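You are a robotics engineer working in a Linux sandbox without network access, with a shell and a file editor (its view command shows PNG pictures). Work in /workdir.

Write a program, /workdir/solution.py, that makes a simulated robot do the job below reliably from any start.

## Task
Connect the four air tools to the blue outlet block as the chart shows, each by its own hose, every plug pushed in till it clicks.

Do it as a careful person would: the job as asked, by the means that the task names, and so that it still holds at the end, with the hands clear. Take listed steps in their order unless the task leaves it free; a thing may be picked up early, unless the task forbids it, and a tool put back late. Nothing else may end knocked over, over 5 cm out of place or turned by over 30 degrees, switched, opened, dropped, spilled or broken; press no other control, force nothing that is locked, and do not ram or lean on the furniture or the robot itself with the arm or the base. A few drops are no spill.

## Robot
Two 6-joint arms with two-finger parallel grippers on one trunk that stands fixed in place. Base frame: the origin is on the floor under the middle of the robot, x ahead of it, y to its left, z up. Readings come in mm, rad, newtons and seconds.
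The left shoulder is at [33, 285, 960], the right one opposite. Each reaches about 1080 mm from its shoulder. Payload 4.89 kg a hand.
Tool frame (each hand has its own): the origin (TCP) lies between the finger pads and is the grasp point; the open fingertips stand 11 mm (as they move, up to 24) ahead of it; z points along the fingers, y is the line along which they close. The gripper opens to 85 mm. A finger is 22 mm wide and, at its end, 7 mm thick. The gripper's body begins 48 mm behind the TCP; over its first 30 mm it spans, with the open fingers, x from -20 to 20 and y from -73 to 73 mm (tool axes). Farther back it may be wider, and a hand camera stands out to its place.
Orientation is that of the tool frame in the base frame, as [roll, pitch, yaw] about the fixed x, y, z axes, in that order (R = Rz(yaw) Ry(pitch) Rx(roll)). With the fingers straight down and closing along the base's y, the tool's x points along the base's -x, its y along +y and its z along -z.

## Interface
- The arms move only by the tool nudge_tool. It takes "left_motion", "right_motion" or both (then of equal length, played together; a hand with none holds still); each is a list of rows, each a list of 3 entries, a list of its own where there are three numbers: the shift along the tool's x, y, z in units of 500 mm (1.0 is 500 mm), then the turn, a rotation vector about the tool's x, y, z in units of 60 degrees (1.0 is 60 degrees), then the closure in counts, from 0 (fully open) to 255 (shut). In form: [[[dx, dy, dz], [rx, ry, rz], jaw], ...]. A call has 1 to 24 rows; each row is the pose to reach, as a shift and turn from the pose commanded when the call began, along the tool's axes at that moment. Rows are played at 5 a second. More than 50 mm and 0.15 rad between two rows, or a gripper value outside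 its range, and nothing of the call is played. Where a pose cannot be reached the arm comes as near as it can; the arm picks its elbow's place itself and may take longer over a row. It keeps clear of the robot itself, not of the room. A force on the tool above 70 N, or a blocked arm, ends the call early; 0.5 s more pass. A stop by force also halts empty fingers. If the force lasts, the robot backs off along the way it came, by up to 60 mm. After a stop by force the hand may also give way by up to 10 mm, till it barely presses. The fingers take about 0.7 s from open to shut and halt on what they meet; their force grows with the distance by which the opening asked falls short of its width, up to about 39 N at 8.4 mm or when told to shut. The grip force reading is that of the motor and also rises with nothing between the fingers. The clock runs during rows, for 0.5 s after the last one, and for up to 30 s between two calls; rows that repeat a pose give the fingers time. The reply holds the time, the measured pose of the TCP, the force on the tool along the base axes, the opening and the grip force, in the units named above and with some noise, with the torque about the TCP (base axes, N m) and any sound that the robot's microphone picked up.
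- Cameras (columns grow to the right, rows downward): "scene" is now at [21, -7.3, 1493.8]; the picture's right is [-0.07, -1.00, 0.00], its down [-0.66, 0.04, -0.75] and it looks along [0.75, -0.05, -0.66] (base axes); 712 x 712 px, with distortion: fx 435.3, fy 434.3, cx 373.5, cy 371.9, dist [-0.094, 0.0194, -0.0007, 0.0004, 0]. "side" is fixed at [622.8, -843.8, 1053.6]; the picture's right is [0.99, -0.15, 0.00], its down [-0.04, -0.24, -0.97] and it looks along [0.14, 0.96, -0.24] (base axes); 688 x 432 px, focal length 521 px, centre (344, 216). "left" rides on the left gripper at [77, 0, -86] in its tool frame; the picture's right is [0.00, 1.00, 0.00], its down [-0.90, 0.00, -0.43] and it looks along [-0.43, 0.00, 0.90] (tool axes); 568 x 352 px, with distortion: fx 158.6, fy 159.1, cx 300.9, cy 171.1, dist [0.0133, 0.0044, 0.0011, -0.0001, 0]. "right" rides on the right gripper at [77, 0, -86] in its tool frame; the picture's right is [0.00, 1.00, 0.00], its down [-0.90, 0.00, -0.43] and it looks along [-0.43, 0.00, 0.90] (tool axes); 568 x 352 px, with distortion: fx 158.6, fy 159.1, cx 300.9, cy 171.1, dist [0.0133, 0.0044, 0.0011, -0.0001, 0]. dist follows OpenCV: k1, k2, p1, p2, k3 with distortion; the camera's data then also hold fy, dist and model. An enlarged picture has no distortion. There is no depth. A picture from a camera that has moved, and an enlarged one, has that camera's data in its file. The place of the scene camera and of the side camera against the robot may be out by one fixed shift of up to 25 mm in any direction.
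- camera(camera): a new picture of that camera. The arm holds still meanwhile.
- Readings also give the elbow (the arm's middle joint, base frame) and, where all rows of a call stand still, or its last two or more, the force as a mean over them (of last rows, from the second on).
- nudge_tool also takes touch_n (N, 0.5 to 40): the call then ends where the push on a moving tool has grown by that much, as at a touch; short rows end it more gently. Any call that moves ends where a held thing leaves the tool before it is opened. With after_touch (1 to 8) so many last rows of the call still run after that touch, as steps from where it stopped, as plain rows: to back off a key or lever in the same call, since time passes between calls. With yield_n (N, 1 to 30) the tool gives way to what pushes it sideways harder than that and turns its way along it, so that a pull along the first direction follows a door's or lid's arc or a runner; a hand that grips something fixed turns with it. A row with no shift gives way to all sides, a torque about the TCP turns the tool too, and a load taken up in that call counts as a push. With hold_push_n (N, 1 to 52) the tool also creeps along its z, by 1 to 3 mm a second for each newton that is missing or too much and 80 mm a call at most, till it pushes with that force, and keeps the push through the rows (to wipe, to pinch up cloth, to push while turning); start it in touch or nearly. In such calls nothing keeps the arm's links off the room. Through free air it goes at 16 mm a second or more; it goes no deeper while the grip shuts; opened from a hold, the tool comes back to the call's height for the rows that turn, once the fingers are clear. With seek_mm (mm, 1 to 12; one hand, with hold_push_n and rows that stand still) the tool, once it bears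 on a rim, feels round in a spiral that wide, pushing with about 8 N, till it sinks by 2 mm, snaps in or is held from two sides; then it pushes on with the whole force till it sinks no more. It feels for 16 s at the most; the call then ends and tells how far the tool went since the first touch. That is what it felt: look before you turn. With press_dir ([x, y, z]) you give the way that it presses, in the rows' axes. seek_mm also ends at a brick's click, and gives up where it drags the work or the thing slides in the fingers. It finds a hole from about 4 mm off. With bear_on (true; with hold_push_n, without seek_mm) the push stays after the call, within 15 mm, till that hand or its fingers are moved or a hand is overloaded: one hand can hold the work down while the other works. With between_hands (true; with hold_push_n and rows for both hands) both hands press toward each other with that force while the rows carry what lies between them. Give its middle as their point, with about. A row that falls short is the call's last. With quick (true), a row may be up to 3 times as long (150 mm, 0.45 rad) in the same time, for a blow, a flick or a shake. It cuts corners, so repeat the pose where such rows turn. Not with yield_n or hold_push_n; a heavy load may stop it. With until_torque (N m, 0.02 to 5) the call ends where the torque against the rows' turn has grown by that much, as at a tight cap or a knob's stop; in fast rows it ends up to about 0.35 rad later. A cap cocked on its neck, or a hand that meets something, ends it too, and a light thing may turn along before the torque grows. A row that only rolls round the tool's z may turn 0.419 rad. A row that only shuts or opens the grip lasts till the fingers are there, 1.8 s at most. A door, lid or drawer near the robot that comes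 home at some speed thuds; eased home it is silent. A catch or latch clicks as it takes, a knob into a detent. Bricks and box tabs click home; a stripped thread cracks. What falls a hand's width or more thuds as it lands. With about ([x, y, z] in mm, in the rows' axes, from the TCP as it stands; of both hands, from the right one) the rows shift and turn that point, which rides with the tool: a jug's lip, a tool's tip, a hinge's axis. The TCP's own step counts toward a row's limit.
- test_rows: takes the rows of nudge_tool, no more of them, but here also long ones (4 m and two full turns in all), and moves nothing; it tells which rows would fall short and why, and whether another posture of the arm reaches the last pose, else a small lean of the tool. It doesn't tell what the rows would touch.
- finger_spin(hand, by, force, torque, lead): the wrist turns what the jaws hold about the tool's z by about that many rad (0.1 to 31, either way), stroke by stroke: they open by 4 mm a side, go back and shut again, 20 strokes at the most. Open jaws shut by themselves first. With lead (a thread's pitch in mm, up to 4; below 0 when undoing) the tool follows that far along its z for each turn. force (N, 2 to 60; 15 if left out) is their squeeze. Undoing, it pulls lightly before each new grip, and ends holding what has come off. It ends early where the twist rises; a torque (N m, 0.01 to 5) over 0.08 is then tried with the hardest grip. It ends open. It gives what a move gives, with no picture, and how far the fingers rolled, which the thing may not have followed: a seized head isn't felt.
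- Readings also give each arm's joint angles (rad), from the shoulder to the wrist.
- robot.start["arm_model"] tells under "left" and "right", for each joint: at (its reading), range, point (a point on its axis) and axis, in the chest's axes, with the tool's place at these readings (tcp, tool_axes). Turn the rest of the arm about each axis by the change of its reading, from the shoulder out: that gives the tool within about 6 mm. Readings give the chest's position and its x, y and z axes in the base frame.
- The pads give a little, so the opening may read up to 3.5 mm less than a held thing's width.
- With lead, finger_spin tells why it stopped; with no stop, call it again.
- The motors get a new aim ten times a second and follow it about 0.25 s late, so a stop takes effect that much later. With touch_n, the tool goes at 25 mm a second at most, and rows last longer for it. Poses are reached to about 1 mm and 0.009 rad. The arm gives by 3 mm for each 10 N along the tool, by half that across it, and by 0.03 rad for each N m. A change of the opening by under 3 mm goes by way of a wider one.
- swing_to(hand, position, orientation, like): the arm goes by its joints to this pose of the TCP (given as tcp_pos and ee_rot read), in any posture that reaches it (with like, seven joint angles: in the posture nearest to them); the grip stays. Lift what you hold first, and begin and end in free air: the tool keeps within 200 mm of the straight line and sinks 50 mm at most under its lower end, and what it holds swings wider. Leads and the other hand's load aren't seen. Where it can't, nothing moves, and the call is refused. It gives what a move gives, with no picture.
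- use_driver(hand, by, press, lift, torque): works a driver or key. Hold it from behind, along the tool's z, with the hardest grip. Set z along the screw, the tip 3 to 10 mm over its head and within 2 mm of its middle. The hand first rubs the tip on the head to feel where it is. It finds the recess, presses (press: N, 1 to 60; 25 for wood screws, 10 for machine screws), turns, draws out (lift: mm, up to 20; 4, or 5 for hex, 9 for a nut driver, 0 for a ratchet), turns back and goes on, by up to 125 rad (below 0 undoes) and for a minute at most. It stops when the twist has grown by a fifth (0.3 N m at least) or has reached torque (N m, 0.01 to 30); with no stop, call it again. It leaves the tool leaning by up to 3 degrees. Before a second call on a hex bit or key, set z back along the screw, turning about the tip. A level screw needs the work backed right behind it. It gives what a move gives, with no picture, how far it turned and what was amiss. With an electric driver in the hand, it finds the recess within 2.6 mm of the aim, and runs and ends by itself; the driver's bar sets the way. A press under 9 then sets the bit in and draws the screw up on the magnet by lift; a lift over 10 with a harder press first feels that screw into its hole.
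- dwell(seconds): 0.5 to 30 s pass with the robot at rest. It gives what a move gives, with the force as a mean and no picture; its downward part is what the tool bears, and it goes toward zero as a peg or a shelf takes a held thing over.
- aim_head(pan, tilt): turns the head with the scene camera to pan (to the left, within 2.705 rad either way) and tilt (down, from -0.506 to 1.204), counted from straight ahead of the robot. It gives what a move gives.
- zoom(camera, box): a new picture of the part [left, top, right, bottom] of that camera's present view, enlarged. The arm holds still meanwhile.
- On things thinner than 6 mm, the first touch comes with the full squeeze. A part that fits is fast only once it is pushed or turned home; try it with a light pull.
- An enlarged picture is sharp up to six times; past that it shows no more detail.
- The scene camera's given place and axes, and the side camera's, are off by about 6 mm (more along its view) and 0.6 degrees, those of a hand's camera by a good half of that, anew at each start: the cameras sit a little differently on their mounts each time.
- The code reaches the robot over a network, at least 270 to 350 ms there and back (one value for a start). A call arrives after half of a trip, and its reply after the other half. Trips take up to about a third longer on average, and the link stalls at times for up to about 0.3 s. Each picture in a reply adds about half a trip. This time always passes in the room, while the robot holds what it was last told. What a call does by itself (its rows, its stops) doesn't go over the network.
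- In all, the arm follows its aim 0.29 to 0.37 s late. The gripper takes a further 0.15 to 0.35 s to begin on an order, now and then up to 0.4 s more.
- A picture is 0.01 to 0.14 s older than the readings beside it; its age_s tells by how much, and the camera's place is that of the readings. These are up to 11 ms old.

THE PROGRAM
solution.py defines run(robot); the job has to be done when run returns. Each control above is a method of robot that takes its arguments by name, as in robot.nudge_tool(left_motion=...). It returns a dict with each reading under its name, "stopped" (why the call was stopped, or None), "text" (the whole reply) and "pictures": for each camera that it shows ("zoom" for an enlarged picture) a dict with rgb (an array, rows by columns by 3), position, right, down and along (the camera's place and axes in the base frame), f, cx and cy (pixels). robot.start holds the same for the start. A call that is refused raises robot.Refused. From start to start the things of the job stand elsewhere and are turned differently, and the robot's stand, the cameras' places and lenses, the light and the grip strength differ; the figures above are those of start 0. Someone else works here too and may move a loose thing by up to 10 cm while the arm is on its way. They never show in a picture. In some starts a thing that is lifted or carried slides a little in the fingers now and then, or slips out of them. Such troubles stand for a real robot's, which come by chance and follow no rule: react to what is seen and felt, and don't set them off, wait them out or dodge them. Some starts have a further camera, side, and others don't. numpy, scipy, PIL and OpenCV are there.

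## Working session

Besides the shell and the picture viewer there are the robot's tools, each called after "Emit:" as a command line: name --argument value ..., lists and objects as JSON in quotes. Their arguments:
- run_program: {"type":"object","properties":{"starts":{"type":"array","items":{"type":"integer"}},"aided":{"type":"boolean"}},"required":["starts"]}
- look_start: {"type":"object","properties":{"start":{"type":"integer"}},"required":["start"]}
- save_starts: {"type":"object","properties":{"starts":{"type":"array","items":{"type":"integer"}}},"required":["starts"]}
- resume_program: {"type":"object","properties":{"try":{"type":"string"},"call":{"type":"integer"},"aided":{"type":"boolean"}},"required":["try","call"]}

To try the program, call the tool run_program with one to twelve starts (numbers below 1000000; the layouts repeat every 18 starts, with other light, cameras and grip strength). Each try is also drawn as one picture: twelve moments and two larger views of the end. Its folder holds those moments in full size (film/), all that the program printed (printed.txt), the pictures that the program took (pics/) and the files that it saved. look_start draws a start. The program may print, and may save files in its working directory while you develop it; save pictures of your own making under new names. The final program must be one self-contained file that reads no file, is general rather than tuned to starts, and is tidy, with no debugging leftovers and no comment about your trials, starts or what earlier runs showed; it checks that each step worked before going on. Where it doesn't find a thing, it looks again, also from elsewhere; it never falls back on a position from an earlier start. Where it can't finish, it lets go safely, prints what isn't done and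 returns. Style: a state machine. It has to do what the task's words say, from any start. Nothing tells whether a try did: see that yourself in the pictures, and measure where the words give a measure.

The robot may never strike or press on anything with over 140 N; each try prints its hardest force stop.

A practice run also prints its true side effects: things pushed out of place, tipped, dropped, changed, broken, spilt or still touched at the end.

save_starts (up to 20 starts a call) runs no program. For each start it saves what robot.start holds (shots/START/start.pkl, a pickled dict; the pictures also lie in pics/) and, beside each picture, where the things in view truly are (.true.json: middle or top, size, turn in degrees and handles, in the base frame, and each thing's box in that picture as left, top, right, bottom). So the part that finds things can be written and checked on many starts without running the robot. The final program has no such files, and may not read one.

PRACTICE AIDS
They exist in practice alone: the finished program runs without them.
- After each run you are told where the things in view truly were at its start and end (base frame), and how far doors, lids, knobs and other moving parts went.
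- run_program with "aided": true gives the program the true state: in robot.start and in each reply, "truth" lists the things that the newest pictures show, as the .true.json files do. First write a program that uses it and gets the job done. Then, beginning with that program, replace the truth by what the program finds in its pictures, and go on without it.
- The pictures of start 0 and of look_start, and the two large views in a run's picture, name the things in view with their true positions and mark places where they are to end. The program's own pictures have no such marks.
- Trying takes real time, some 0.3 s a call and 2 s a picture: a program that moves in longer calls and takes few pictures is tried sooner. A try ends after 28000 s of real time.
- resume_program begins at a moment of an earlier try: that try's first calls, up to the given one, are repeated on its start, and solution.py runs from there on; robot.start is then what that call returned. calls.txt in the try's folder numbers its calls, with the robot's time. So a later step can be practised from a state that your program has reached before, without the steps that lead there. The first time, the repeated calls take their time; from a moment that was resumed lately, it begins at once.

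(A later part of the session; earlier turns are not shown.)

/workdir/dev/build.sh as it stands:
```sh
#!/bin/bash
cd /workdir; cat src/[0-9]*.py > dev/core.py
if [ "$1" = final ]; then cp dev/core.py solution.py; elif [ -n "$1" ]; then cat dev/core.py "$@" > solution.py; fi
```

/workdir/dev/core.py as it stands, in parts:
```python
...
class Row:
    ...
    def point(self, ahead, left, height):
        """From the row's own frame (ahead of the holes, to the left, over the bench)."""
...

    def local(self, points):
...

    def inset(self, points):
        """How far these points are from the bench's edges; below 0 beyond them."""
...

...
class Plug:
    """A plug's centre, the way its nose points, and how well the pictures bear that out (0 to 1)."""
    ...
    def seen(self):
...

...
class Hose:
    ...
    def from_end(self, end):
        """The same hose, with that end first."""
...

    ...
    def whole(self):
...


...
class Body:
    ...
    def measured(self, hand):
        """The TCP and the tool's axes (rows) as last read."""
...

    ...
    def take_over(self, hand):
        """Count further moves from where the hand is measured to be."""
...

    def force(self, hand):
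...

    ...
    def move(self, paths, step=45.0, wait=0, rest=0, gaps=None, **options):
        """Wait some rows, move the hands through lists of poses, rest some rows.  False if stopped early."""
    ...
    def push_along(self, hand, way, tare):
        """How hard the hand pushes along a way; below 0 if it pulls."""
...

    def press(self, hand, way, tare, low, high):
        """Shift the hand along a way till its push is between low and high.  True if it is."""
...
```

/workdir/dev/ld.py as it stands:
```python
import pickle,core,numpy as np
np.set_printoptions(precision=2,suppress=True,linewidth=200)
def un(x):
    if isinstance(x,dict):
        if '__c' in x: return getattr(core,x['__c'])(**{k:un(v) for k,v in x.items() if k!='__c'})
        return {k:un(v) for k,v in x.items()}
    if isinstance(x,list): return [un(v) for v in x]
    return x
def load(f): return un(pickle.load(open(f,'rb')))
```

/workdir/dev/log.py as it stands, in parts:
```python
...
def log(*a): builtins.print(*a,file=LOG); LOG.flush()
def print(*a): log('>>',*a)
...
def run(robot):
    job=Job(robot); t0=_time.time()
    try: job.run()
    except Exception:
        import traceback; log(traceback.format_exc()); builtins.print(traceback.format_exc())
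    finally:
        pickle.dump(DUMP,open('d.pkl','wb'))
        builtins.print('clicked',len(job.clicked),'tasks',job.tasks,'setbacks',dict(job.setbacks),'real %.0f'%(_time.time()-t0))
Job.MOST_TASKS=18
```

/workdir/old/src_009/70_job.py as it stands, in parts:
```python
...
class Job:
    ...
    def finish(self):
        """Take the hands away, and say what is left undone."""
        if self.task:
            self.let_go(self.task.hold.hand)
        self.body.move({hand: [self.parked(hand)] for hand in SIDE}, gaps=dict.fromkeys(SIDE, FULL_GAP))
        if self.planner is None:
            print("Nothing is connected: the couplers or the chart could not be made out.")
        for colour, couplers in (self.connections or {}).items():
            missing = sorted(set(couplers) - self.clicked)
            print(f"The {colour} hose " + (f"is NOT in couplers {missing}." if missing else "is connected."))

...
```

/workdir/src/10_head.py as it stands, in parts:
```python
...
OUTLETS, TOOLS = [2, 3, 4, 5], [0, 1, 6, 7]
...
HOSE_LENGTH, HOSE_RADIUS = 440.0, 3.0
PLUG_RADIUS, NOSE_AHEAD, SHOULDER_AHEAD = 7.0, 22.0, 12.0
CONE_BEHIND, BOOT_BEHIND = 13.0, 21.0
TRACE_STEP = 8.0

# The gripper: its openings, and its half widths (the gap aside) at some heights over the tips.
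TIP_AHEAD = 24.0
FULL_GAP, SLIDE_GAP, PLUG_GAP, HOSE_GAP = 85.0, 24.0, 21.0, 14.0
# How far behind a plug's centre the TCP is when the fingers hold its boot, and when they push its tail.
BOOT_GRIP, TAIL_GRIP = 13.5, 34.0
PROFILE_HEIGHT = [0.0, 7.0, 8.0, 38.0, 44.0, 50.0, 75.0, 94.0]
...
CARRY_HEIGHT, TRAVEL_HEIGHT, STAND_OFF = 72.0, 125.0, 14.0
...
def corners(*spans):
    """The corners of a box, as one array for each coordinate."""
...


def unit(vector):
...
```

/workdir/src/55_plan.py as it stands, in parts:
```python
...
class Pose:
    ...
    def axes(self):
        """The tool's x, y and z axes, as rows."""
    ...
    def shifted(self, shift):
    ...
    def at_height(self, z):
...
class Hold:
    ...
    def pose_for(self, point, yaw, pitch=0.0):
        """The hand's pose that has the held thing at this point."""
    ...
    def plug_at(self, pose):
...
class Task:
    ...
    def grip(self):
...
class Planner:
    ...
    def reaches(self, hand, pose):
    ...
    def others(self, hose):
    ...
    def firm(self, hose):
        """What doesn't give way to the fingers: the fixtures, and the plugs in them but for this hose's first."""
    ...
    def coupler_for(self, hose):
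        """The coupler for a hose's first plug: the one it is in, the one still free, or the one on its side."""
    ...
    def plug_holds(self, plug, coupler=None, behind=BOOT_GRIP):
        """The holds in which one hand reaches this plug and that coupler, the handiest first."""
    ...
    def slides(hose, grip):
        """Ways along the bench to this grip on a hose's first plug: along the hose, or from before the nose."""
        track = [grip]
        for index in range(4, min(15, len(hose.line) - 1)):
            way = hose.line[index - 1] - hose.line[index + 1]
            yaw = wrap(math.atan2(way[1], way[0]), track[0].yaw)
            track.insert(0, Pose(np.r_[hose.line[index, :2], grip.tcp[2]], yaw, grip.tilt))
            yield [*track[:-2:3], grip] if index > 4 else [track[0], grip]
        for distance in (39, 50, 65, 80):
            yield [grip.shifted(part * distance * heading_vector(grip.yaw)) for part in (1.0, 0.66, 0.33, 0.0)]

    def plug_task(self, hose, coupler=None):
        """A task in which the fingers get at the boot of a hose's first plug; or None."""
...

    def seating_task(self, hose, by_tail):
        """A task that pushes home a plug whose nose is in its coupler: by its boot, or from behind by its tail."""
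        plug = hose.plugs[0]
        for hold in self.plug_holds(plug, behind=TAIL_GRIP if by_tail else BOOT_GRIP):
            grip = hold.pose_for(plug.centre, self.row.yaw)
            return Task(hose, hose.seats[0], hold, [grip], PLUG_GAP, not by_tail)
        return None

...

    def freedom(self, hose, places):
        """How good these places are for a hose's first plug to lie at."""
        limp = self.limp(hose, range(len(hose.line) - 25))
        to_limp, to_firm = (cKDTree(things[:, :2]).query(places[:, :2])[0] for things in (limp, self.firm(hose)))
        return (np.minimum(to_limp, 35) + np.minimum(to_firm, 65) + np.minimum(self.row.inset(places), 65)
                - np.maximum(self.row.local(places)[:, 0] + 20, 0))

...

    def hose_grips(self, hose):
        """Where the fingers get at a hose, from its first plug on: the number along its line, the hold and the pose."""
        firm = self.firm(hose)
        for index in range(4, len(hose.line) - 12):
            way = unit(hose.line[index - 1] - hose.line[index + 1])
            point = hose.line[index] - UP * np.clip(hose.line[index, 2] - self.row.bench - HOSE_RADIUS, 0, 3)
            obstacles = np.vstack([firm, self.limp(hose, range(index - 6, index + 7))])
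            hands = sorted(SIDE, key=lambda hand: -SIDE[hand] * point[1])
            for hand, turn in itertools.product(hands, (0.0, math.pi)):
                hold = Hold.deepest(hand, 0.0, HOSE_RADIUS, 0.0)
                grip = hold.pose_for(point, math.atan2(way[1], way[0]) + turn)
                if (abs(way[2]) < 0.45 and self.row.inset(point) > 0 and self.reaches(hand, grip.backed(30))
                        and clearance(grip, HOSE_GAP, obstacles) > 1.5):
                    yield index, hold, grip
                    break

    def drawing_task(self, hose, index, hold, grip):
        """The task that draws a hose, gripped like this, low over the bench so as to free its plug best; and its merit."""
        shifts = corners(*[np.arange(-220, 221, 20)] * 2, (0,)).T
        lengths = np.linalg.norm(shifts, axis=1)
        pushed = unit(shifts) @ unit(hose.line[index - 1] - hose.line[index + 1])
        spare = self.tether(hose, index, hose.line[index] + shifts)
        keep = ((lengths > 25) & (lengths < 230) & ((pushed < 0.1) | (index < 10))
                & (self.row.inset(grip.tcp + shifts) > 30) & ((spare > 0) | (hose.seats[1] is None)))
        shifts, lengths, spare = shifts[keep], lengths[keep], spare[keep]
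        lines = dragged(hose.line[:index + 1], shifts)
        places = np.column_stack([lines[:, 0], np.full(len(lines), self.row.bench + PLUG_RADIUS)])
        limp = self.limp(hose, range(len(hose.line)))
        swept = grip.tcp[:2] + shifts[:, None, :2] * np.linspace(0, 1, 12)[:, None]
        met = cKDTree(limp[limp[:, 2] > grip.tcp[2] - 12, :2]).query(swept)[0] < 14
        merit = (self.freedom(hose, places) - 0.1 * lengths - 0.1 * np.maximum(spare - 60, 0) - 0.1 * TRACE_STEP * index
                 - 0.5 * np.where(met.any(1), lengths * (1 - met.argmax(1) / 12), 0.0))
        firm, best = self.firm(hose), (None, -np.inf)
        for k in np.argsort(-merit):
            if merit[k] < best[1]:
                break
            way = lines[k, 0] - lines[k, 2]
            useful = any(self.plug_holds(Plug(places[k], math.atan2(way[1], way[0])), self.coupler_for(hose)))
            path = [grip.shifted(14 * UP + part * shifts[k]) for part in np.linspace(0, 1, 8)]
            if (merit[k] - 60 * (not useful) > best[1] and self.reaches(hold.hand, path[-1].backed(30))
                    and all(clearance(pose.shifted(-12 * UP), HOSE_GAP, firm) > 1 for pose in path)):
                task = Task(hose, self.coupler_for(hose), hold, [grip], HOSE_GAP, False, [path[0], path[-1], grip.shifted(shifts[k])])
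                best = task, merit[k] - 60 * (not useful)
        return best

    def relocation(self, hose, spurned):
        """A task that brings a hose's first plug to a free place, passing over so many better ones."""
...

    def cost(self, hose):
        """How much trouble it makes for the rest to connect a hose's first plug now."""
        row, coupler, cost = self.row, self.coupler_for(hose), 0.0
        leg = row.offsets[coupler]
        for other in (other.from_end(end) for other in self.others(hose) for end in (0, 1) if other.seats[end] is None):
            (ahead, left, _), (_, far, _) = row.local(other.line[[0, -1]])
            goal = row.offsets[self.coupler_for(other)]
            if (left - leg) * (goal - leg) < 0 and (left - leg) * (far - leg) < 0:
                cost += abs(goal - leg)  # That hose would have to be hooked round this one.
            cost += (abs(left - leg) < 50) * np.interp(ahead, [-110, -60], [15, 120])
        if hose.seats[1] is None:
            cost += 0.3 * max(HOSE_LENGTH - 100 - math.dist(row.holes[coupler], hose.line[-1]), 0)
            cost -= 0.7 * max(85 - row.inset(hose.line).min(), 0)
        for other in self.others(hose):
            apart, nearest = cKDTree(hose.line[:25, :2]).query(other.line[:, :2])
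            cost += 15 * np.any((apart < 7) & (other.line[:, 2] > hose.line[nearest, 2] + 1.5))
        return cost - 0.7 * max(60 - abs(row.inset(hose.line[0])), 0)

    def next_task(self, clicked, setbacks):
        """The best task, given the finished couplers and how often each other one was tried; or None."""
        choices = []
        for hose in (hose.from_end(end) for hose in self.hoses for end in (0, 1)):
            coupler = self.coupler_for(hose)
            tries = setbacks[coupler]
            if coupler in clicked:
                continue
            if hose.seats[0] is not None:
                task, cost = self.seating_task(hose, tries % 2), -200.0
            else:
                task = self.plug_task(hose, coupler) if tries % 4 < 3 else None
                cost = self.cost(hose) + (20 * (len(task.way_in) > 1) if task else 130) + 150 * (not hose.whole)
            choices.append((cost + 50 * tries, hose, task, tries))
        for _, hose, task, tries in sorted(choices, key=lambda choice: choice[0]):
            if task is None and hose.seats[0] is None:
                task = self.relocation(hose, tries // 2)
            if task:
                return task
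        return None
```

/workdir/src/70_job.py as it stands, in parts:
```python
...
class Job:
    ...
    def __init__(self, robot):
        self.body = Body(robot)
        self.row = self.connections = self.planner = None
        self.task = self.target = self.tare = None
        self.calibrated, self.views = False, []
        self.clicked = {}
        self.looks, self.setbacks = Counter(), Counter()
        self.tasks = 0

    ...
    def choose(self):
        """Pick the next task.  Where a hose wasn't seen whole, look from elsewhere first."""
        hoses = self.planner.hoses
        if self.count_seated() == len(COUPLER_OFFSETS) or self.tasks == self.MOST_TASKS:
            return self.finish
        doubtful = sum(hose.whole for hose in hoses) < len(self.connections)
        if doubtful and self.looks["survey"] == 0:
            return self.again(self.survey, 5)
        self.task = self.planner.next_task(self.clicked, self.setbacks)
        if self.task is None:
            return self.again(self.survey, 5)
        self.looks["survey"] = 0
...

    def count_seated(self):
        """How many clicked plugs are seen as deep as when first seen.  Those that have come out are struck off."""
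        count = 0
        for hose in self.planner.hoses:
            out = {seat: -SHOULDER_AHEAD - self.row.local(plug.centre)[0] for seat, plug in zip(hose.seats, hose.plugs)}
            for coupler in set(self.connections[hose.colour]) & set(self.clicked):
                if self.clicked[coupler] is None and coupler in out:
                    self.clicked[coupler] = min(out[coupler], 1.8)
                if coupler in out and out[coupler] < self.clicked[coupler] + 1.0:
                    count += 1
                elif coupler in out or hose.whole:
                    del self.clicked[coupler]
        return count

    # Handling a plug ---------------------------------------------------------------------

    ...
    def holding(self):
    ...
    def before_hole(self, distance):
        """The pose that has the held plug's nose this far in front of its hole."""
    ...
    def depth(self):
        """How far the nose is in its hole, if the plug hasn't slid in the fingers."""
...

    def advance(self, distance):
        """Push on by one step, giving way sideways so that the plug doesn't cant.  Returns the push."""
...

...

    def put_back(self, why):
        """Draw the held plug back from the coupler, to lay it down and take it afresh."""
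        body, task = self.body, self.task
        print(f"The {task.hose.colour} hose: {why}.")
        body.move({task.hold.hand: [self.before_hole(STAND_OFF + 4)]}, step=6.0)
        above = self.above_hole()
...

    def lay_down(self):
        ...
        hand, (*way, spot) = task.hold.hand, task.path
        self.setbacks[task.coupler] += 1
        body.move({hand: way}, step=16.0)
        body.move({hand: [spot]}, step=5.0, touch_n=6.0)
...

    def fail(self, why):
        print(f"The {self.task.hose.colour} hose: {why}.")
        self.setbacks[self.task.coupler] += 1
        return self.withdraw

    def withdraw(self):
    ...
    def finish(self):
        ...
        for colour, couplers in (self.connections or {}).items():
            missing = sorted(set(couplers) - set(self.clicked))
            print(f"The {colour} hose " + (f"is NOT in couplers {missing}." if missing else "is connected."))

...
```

View /workdir/dev/a.png

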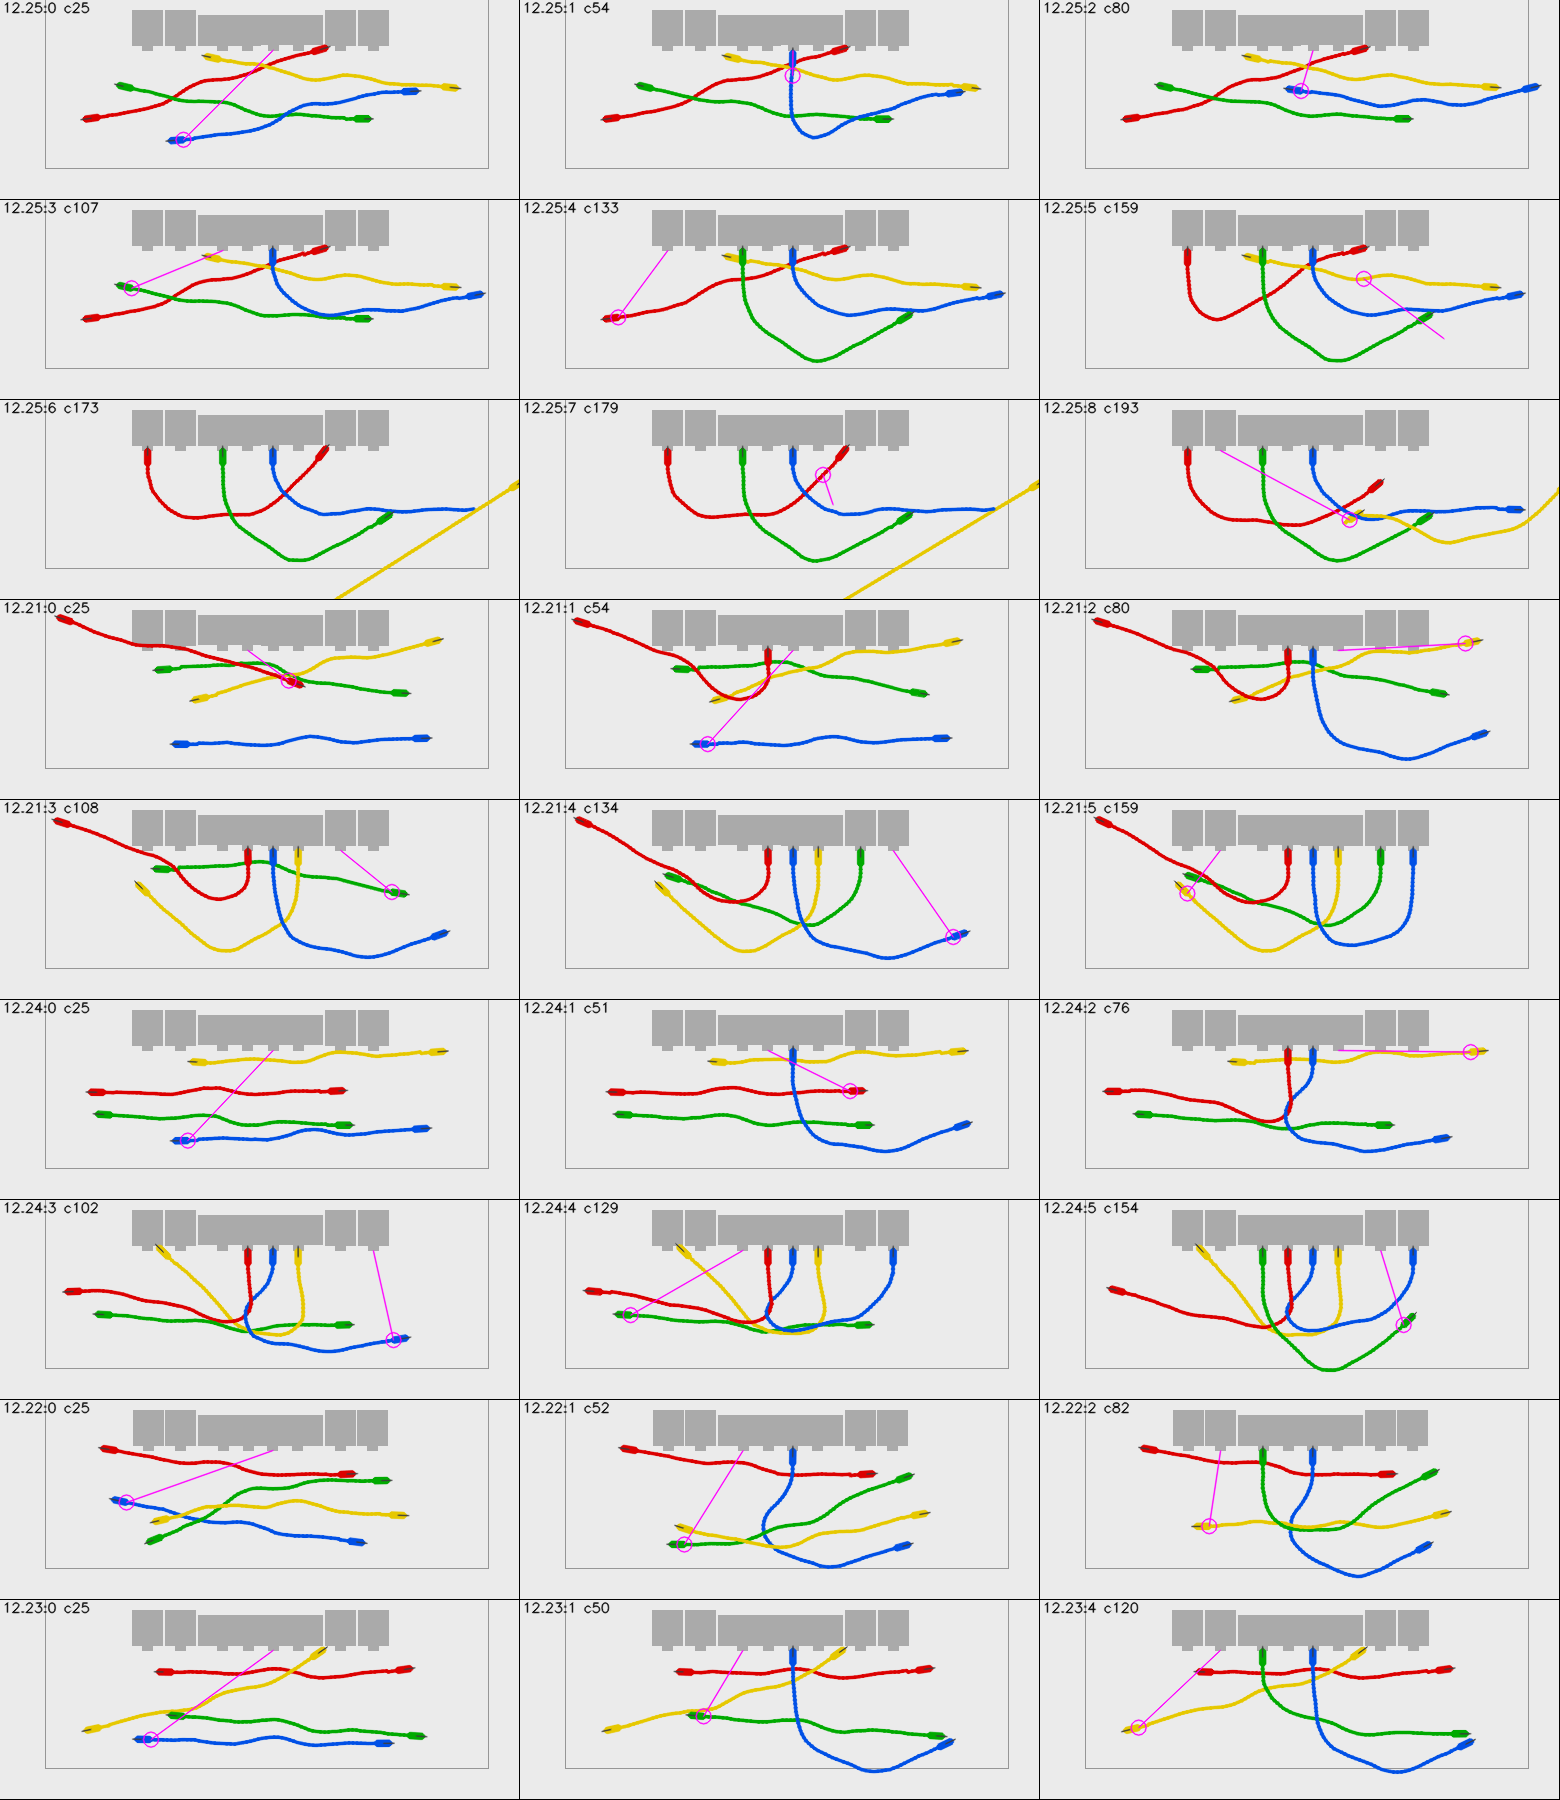

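```bash
cd /workdir; cp -r src old/src_012; python - <<'E'
import re
def sub(f,a,b):
    s=open(f).read(); assert s.count(a)==1,(f,a,s.count(a)); open(f,'w').write(s.replace(a,b))
H,P,J='src/10_head.py','src/55_plan.py','src/70_job.py'
sub(H,"""when the fingers hold its boot, and when they push its tail.
BOOT_GRIP, TAIL_GRIP = 13.5, 34.0""","""when the fingers hold its boot, and when they push its tail.
BOOT_GRIP, TAIL_GRIP = 7.0, 34.0""")
sub(H,"""TRACE_STEP = 8.0
""","""TRACE_STEP = 8.0
# How far along the row a hose reaches with ease from the coupler that it is in.
EASY_REACH = 375.0
""")
sub(P,"for distance in (39, 50, 65, 80):","for distance in (33, 45, 60, 75):")
s=open(P).read()
a=s.index("    def freedom(self"); b=s.index("    def hose_grips(")
s=s[:a]+'''    def berth(self, hose):
        """Where along the row a hose's first plug best waits for its turn."""
        coupler = self.coupler_for(hose)
        own, other = self.row.offsets[[coupler, self.coupler_for(hose.from_end(1))]]
        if coupler in TOOLS or hose.seats[1] is not None:
            return other + math.copysign(EASY_REACH, own - other)
        return self.row.local(hose.line[-1])[1] + math.copysign(HOSE_LENGTH + 30, own - other)

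    def freedom(self, hose, places):
        """How good these places are for a hose's first plug to lie at."""
        limp = self.limp(hose, range(len(hose.line) - 25))
        to_limp, to_firm = (cKDTree(things[:, :2]).query(places[:, :2])[0] for things in (limp, self.firm(hose)))
        return (np.minimum(to_limp, 35) + np.minimum(to_firm, 65) + np.minimum(self.row.inset(places), 65)
                - np.maximum(self.row.local(places)[:, 0] + 20, 0))

    def tether(self, hose, index, points):
        """How much hose is to spare when its point of this number is at these points and its far plug stays."""
        far = max(len(hose.line) - 6, 0)
        return 0.92 * TRACE_STEP * (far - index) - np.linalg.norm(points - hose.line[far], axis=-1)

    def laying_path(self, hose, hold, start):
        """The poses that lay a hose's first plug, carried at this pose, at a free place near its berth; or None."""
        row, seated, held = self.row, hose.seats[1] is not None, hold.plug_at(start).centre
        ahead, left = corners(np.arange(-160, -29, 10), np.arange(-390, 391, 10))
        places = row.point(ahead, left, PLUG_RADIUS)
        ways = unit((places - (hose.line[-15:][0] if seated else hose.line[-1])) * [1, 1, 0])
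        trails = places[:, None] - ways[:, None] * np.arange(0, 300, 10)[:, None]
        plugs = [plug.centre for other in self.others(hose) for plug in other.plugs] + [row.middle]
        merit = (self.freedom(hose, places) + np.minimum(cKDTree(plugs).query(trails)[0].min(1), 25)
                 - 0.1 * np.linalg.norm(places - held, axis=1) - 0.5 * np.abs(left - self.berth(hose))
                 - 1000 * (seated & (self.tether(hose, 0, places) < 0)))
        for index in np.argsort(-merit)[:400]:
            plug = Plug(places[index], math.atan2(ways[index, 1], ways[index, 0]))
            spot = hold.pose_for(plug.centre, plug.yaw)
            if self.reaches(hold.hand, spot) and any(self.plug_holds(plug, self.coupler_for(hose))):
                return [spot.at_height(start.tcp[2]), spot]
        return None

'''+s[b:]
a=s.index("    def cost(self, hose):")
s=s[:a]+'''    def cost(self, hose):
        """How much trouble it makes for the rest to connect a hose's first plug now.  The middle ones come first."""
        row = self.row
        leg = row.offsets[self.coupler_for(hose)]
        cost = abs(leg) - 0.15 * row.local(hose.line[:25])[:, 0].mean() + 150 * (not hose.whole)
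        for other in (other.from_end(end) for other in self.others(hose) for end in (0, 1) if other.seats[end] is None):
            (ahead, left, _), (_, far, _) = row.local(other.line[[0, -1]])
            goal = row.offsets[self.coupler_for(other)]
            if (left - leg) * (goal - leg) < 0 and (left - leg) * (far - leg) < 0:
                cost += abs(goal - leg)  # That hose would have to be hooked round this one.
            cost += (abs(left - leg) < 50) * np.interp(ahead, [-110, -60], [15, 100])
        for other in self.others(hose):
            apart, nearest = cKDTree(hose.line[:25, :2]).query(other.line[:, :2])
            cost += 15 * np.any((apart < 7) & (other.line[:, 2] > hose.line[nearest, 2] + 1.5))
        return cost

    def astray(self, hose):
        """Whether a hose's first plug is to be moved while it waits: it is near the edge, or too near the middle."""
        coupler, left = self.coupler_for(hose), self.row.local(hose.line[0])[1]
        short = (self.berth(hose) - left) * np.sign(self.row.offsets[coupler])
        return self.row.inset(hose.line[0]) < 25 or (coupler in TOOLS and hose.seats[1] is None and short > 85)

    def next_task(self, clicked, setbacks, moves):
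        """The best task, given the finished couplers and how often each other plug failed or was moved; or None."""
        ends = {self.coupler_for(hose): hose for whole in self.hoses for hose in (whole, whole.from_end(1))}
        order = sorted(set(ends) - set(clicked),
                       key=lambda k: self.cost(ends[k]) + 60 * max(setbacks[k] + moves[k] - 4, 0))
        for k in order:
            if ends[k].seats[0] is not None and (task := self.seating_task(ends[k], setbacks[k])):
                return task
        order = [k for k in order if ends[k].seats[0] is None]
        for k in order[1:]:
            if self.astray(ends[k]) and setbacks[k] + moves[k] < 3 and (task := self.relocation(ends[k], 0)):
                return task
        for k in order:
            stuck = setbacks[k] >= 3 * (moves[k] + 1)
            task = None if stuck else self.plug_task(ends[k], k)
            if task := task or self.relocation(ends[k], (setbacks[k] + moves[k]) // 3):
                return task
        return None


'''
s=s.replace('''    def seating_task(self, hose, by_tail):
        """A task that pushes home a plug whose nose is in its coupler: by its boot, or from behind by its tail."""
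        plug = hose.plugs[0]
''','''    def seating_task(self, hose, setbacks):
        """A task that pushes home a plug whose nose is in its coupler: by its boot, or from behind by its tail."""
        plug, by_tail = hose.plugs[0], setbacks % 3 == 2
''')
s=s.replace('''        keep = ((lengths > 25) & (lengths < 230) & ((pushed < 0.1) | (index < 10))
                & (self.row.inset(grip.tcp + shifts) > 30) & ((spare > 0) | (hose.seats[1] is None)))
''','''        keep = ((lengths > 25) & (lengths < 230) & ((pushed < 0.1) | (index < 10))
                & (self.row.inset(grip.tcp + shifts) > 55) & ((spare > 0) | (hose.seats[1] is None)))
''')
s=s.replace('''        merit = (self.freedom(hose, places) - 0.1 * lengths - 0.1 * np.maximum(spare - 60, 0) - 0.1 * TRACE_STEP * index
                 - 0.5 * np.where(met.any(1), lengths * (1 - met.argmax(1) / 12), 0.0))
''','''        merit = (self.freedom(hose, places) - 0.1 * np.abs(self.row.local(places)[:, 1] - self.berth(hose))
                 - 0.2 * lengths - 0.2 * np.maximum(spare - self.tether(hose, index, hose.line[index]), 0)
                 - 0.1 * TRACE_STEP * index - 0.5 * np.where(met.any(1), lengths * (1 - met.argmax(1) / 12), 0.0))
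''')
open(P,'w').write(s)

sub(J,"""        self.clicked = {}
        self.looks, self.setbacks = Counter(), Counter()
""","""        self.clicked, self.seat_gaps = set(), {}
        self.looks, self.setbacks, self.moves = Counter(), Counter(), Counter()
""")
sub(J,"self.planner.next_task(self.clicked, self.setbacks)","self.planner.next_task(self.clicked, self.setbacks, self.moves)")
s=open(J).read()
a=s.index("    def count_seated"); b=s.index("    # Handling a plug")
s=s[:a]+'''    def count_seated(self):
        """How many clicked plugs are seen as deep as when first seen.  Those that have come out are struck off."""
        count = 0
        for hose in self.planner.hoses:
            gaps = {seat: -SHOULDER_AHEAD - self.row.local(plug.centre)[0] for seat, plug in zip(hose.seats, hose.plugs)}
            for coupler in self.clicked.intersection(self.connections[hose.colour]):
                if coupler in gaps and gaps[coupler] < self.seat_gaps.setdefault(coupler, min(gaps[coupler], 1.8)) + 1.2:
                    count += 1
                elif coupler in gaps or hose.whole:
                    self.clicked.remove(coupler)
        return count

'''+s[b:]
a=s.index("    def advance(self"); b=s.index("    def put_back(")
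s=s[:a]+'''    def advance(self, distance, line):
        """Push on by one step along the line through this point, giving way a little sideways.  Returns the push."""
        body, hand, way = self.body, self.task.hold.hand, self.row.axes[0]
        give = 0.25 * (body.force(hand) - self.tare) + 0.6 * (line - body.measured(hand)[0])
        give = np.clip(give - (give @ way) * way, -2.0, 2.0)
        body.move({hand: [body.aim[hand].shifted(distance * way + give)]}, step=3.0, rest=2)
        return body.push_along(hand, way, self.tare)

    def push(self):
        """Push the plug in till it snaps and meets its stop; if it bears on the rim instead, feel for the hole."""
        body, task = self.body, self.task
        hand, line, body.sounds = task.hold.hand, self.before_hole(0).tcp, ""
        latched = task.in_mouth and task.coupler in self.seat_gaps
        entered, sought, last = task.in_mouth, False, 16.0
        push = self.advance(max(-self.depth(), 2.0), line)
        for _ in range(18):
            if not self.holding():
                return self.fail("the plug slipped out")
            if "snap" in body.sounds:
                last = min(last, self.depth() + 2.5)
            if push > (17.0 if "snap" in body.sounds else 26.0) or self.depth() > last:
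                break
            entered = entered or (self.depth() > 3.5 and push < 14)
            if push > 11 and self.depth() < 2 and not entered:
                if sought:
                    break
                body.move({hand: [body.aim[hand]]}, rest=2, hold_push_n=10.0, seek_mm=6.0,
                          press_dir=(body.aim_axes[hand] @ self.row.axes[0]).tolist())
                body.take_over(hand)
                sought, line = True, body.aim[hand].tcp
            push = self.advance(2.2, line)
        if latched:
            self.seat_gaps[task.coupler] += 0.2
        if latched or "snap" in body.sounds:
            return self.try_pull
        if not entered or (task.in_mouth and task.on_boot and self.setbacks[task.coupler] % 3 == 0):
            return self.put_back("the plug doesn't go in")
        body.press(hand, self.row.axes[0], self.tare, -2.0, 5.0)
        return self.fail("the plug didn't snap in")

    def try_pull(self):
        """Pull lightly on the plug; if it stays in, let it go."""
        body, hand, way = self.body, self.task.hold.hand, self.row.axes[0]
        body.press(hand, way, self.tare, -2.0, 8.0)
        seated = body.measured(hand)[0]
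        held = body.press(hand, way, self.tare, -6.5, -1.8)
        if not held or "pop" in body.sounds or (seated - body.measured(hand)[0]) @ way > 3:
            return self.put_back("the plug came out again") if self.task.on_boot else self.fail("the plug isn't fast")
        self.clicked.add(self.task.coupler)
        print(f"The {self.task.hose.colour} hose has clicked into coupler {self.task.coupler}.")
        return self.withdraw

'''+s[b:]
s=s.replace('''        print(f"The {task.hose.colour} hose: {why}.")
        body.move({task.hold.hand: [self.before_hole(STAND_OFF + 4)]}, step=6.0)''','''        self.note_setback(why)
        body.move({task.hold.hand: [self.before_hole(STAND_OFF + 4)]}, step=6.0)''')
s=s.replace('''        self.setbacks[task.coupler] += 1
        body.move({hand: way}, step=16.0)''','''        self.moves[task.coupler] += 1
        body.move({hand: way}, step=16.0)''')
s=s.replace('''    def fail(self, why):
        print(f"The {self.task.hose.colour} hose: {why}.")
        self.setbacks[self.task.coupler] += 1
        return self.withdraw
''','''    def note_setback(self, why):
        print(f"The {self.task.hose.colour} hose: {why}.")
        self.setbacks[self.task.coupler] += 1

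    def fail(self, why):
        self.note_setback(why)
        return self.withdraw
''')
s=s.replace("set(couplers) - set(self.clicked)","set(couplers) - self.clicked")
open(J,'w').write(s)
sub('dev/log.py',"'setbacks',dict(job.setbacks)","'setbacks',dict(+job.setbacks),'moves',dict(+job.moves)")
sub('dev/log.py',"Job.MOST_TASKS=18","Job.MOST_TASKS=22")
E
cd dev; ./build.sh dev/log.py; cat t11.py
```

```text
from ld import *
from core import *
import sys,glob,time,re
CON={'yellow':[1,5],'blue':[4,7],'red':[0,3],'green':[2,6]}
SH={'left':np.array([33,285,960.]),'right':np.array([33,-285,960.])}
import core,pickle
def un2(x):
    return [un(d) for d in x if d['kind']=='survey']
for run in sys.argv[1:]:
    r,s=run.split('.'); S=un2(pickle.load(open(f'../runs/{int(r):03d}_start{s}/d.pkl','rb')))
    for i,d in enumerate(S):
        row=d['row']; P=Planner(row,SH,CON,d['hoses']); t0=time.time()
        cl={k:0 for h in d['hoses'] for k in h.seats if k is not None}
        t=P.next_task(cl,Counter())
        cs=[]
        for h in (h.from_end(e) for h in d['hoses'] for e in (0,1)):
            if h.seats[0] is None:
                k=P.plug_task(h,P.coupler_for(h)); cs.append('%s%d:%.0f%s'%(h.colour[0],P.coupler_for(h),P.cost(h),'X' if k is None else 's%.0f'%((k.way_in[0].tcp-k.grip.tcp)@heading_vector(k.grip.yaw)) if len(k.way_in)>1 else ''))
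        if t: P.way_out(t,830)
        print(run,i,' '.join(cs),'=>',t and (t.hose.colour,t.coupler,t.hold.hand[0],round(math.degrees(t.hold.tilt)),t.on_boot,row.local(t.grip.tcp).round().tolist(),t.path and row.local(t.path[-1].tcp).round().tolist()),'%.1fs'%(time.time()-t0))
```

```bash
cd /workdir/dev; sed -i 's/t=P.next_task(cl,Counter())/t=P.next_task(set(cl),Counter(),Counter())/; s/for run in sys.argv\[1:\]:/for run in sys.argv[1:]:\n    run,*n=run.split(":")/; s/for i,d in enumerate(S):/for i,d in enumerate(S[:int(n[0])] if n else S):/' t11.py; OMP_NUM_THREADS=1 python t11.py 12.21:3 12.22:2 12.23:2 12.24:3 12.25:1 12.26:3
```

```text
12.21 0 y5:167 y1:386 b7:468 b4:195 r0:321 r3:80s75 g6:257 g2:233X => ('yellow', 1, 'l', 0, True, [-95.0, 113.0, 24.0], [-99.0, 293.0, 24.0]) 0.2s
12.21 1 y5:75 y1:385s33 b7:468 b4:53 r0:322 g6:255 g2:232X => ('yellow', 1, 'l', 0, True, [-95.0, 114.0, 24.0], [-99.0, 293.0, 24.0]) 0.2s
12.21 2 y5:75 y1:385s33 b7:471 r0:322 g6:255 g2:132X => ('yellow', 1, 'l', 0, True, [-95.0, 115.0, 24.0], [-99.0, 293.0, 24.0]) 0.1s
12.22 0 y1:447s33 y5:193 b4:123 b7:564 r0:507 r3:82X g2:210 g6:553 => ('yellow', 1, 'l', 0, True, [-138.0, 193.0, 24.0], [-140.0, 293.0, 24.0]) 0.2s
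12.22 1 y1:286s-25 y5:197 b7:571 r0:257 r3:47X g2:117 g6:543 => ('red', 0, 'l', 0, True, [1.0, 296.0, 24.0], [-50.0, 353.0, 24.0]) 0.2s
12.23 0 y5:183X y1:566 b4:102 b7:569s-25 r0:563X r3:82 g6:470 g2:196s-45 => ('red', 0, 'l', 0, False, [-43.0, 128.0, 24.0], [-63.0, 148.0, 24.0]) 0.2s
12.23 1 y5:198X y1:381 b7:574s-25 r0:297X r3:32 g6:470s-25 g2:96s-45 => ('red', 0, 'l', 0, False, [-42.0, 128.0, 24.0], [-62.0, 148.0, 24.0]) 0.2s
12.24 0 y1:264X y5:177 b7:400 b4:102 r0:389 r3:88 g2:296 g6:332s-101 => ('green', 6, 'r', 0, True, [-149.0, -159.0, 24.0], [-120.0, -293.0, 24.0]) 0.3s
12.24 1 y1:264X y5:177 b7:403 r0:389 r3:53 g2:195 g6:347 => ('green', 6, 'r', 0, True, [-149.0, -159.0, 24.0], [-130.0, -293.0, 24.0]) 0.3s
12.24 2 y5:76 y1:279X b7:405 r0:390 g2:196 g6:283 => ('green', 6, 'r', 0, True, [-149.0, -160.0, 24.0], [-130.0, -293.0, 24.0]) 0.3s
12.25 0 y5:285 y1:451X b7:405s-57 b4:100 r3:94X r0:487 g2:289 g6:380 => ('green', 6, 'r', 0, True, [-137.0, -197.0, 24.0], [-139.0, -293.0, 24.0]) 0.2s
12.26 0 y5:176 y1:436X b7:748X b4:84 r3:96X r0:742X g2:200 g6:552 => ('yellow', 1, 'l', 0, False, [-41.0, 121.0, 24.0], [-100.0, 161.0, 24.0]) 0.2s
12.26 1 y5:176 y1:366X b7:813X b4:84 r3:96X r0:592X g6:555 => ('yellow', 1, 'l', 0, False, [-40.0, 120.0, 24.0], [-100.0, 160.0, 24.0]) 0.2s
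12.26 2 y5:176 y1:181X b7:821X r3:46X r0:342X g6:556 => ('yellow', 1, 'l', 0, False, [-40.0, 120.0, 24.0], [-60.0, 140.0, 24.0]) 0.2s
```

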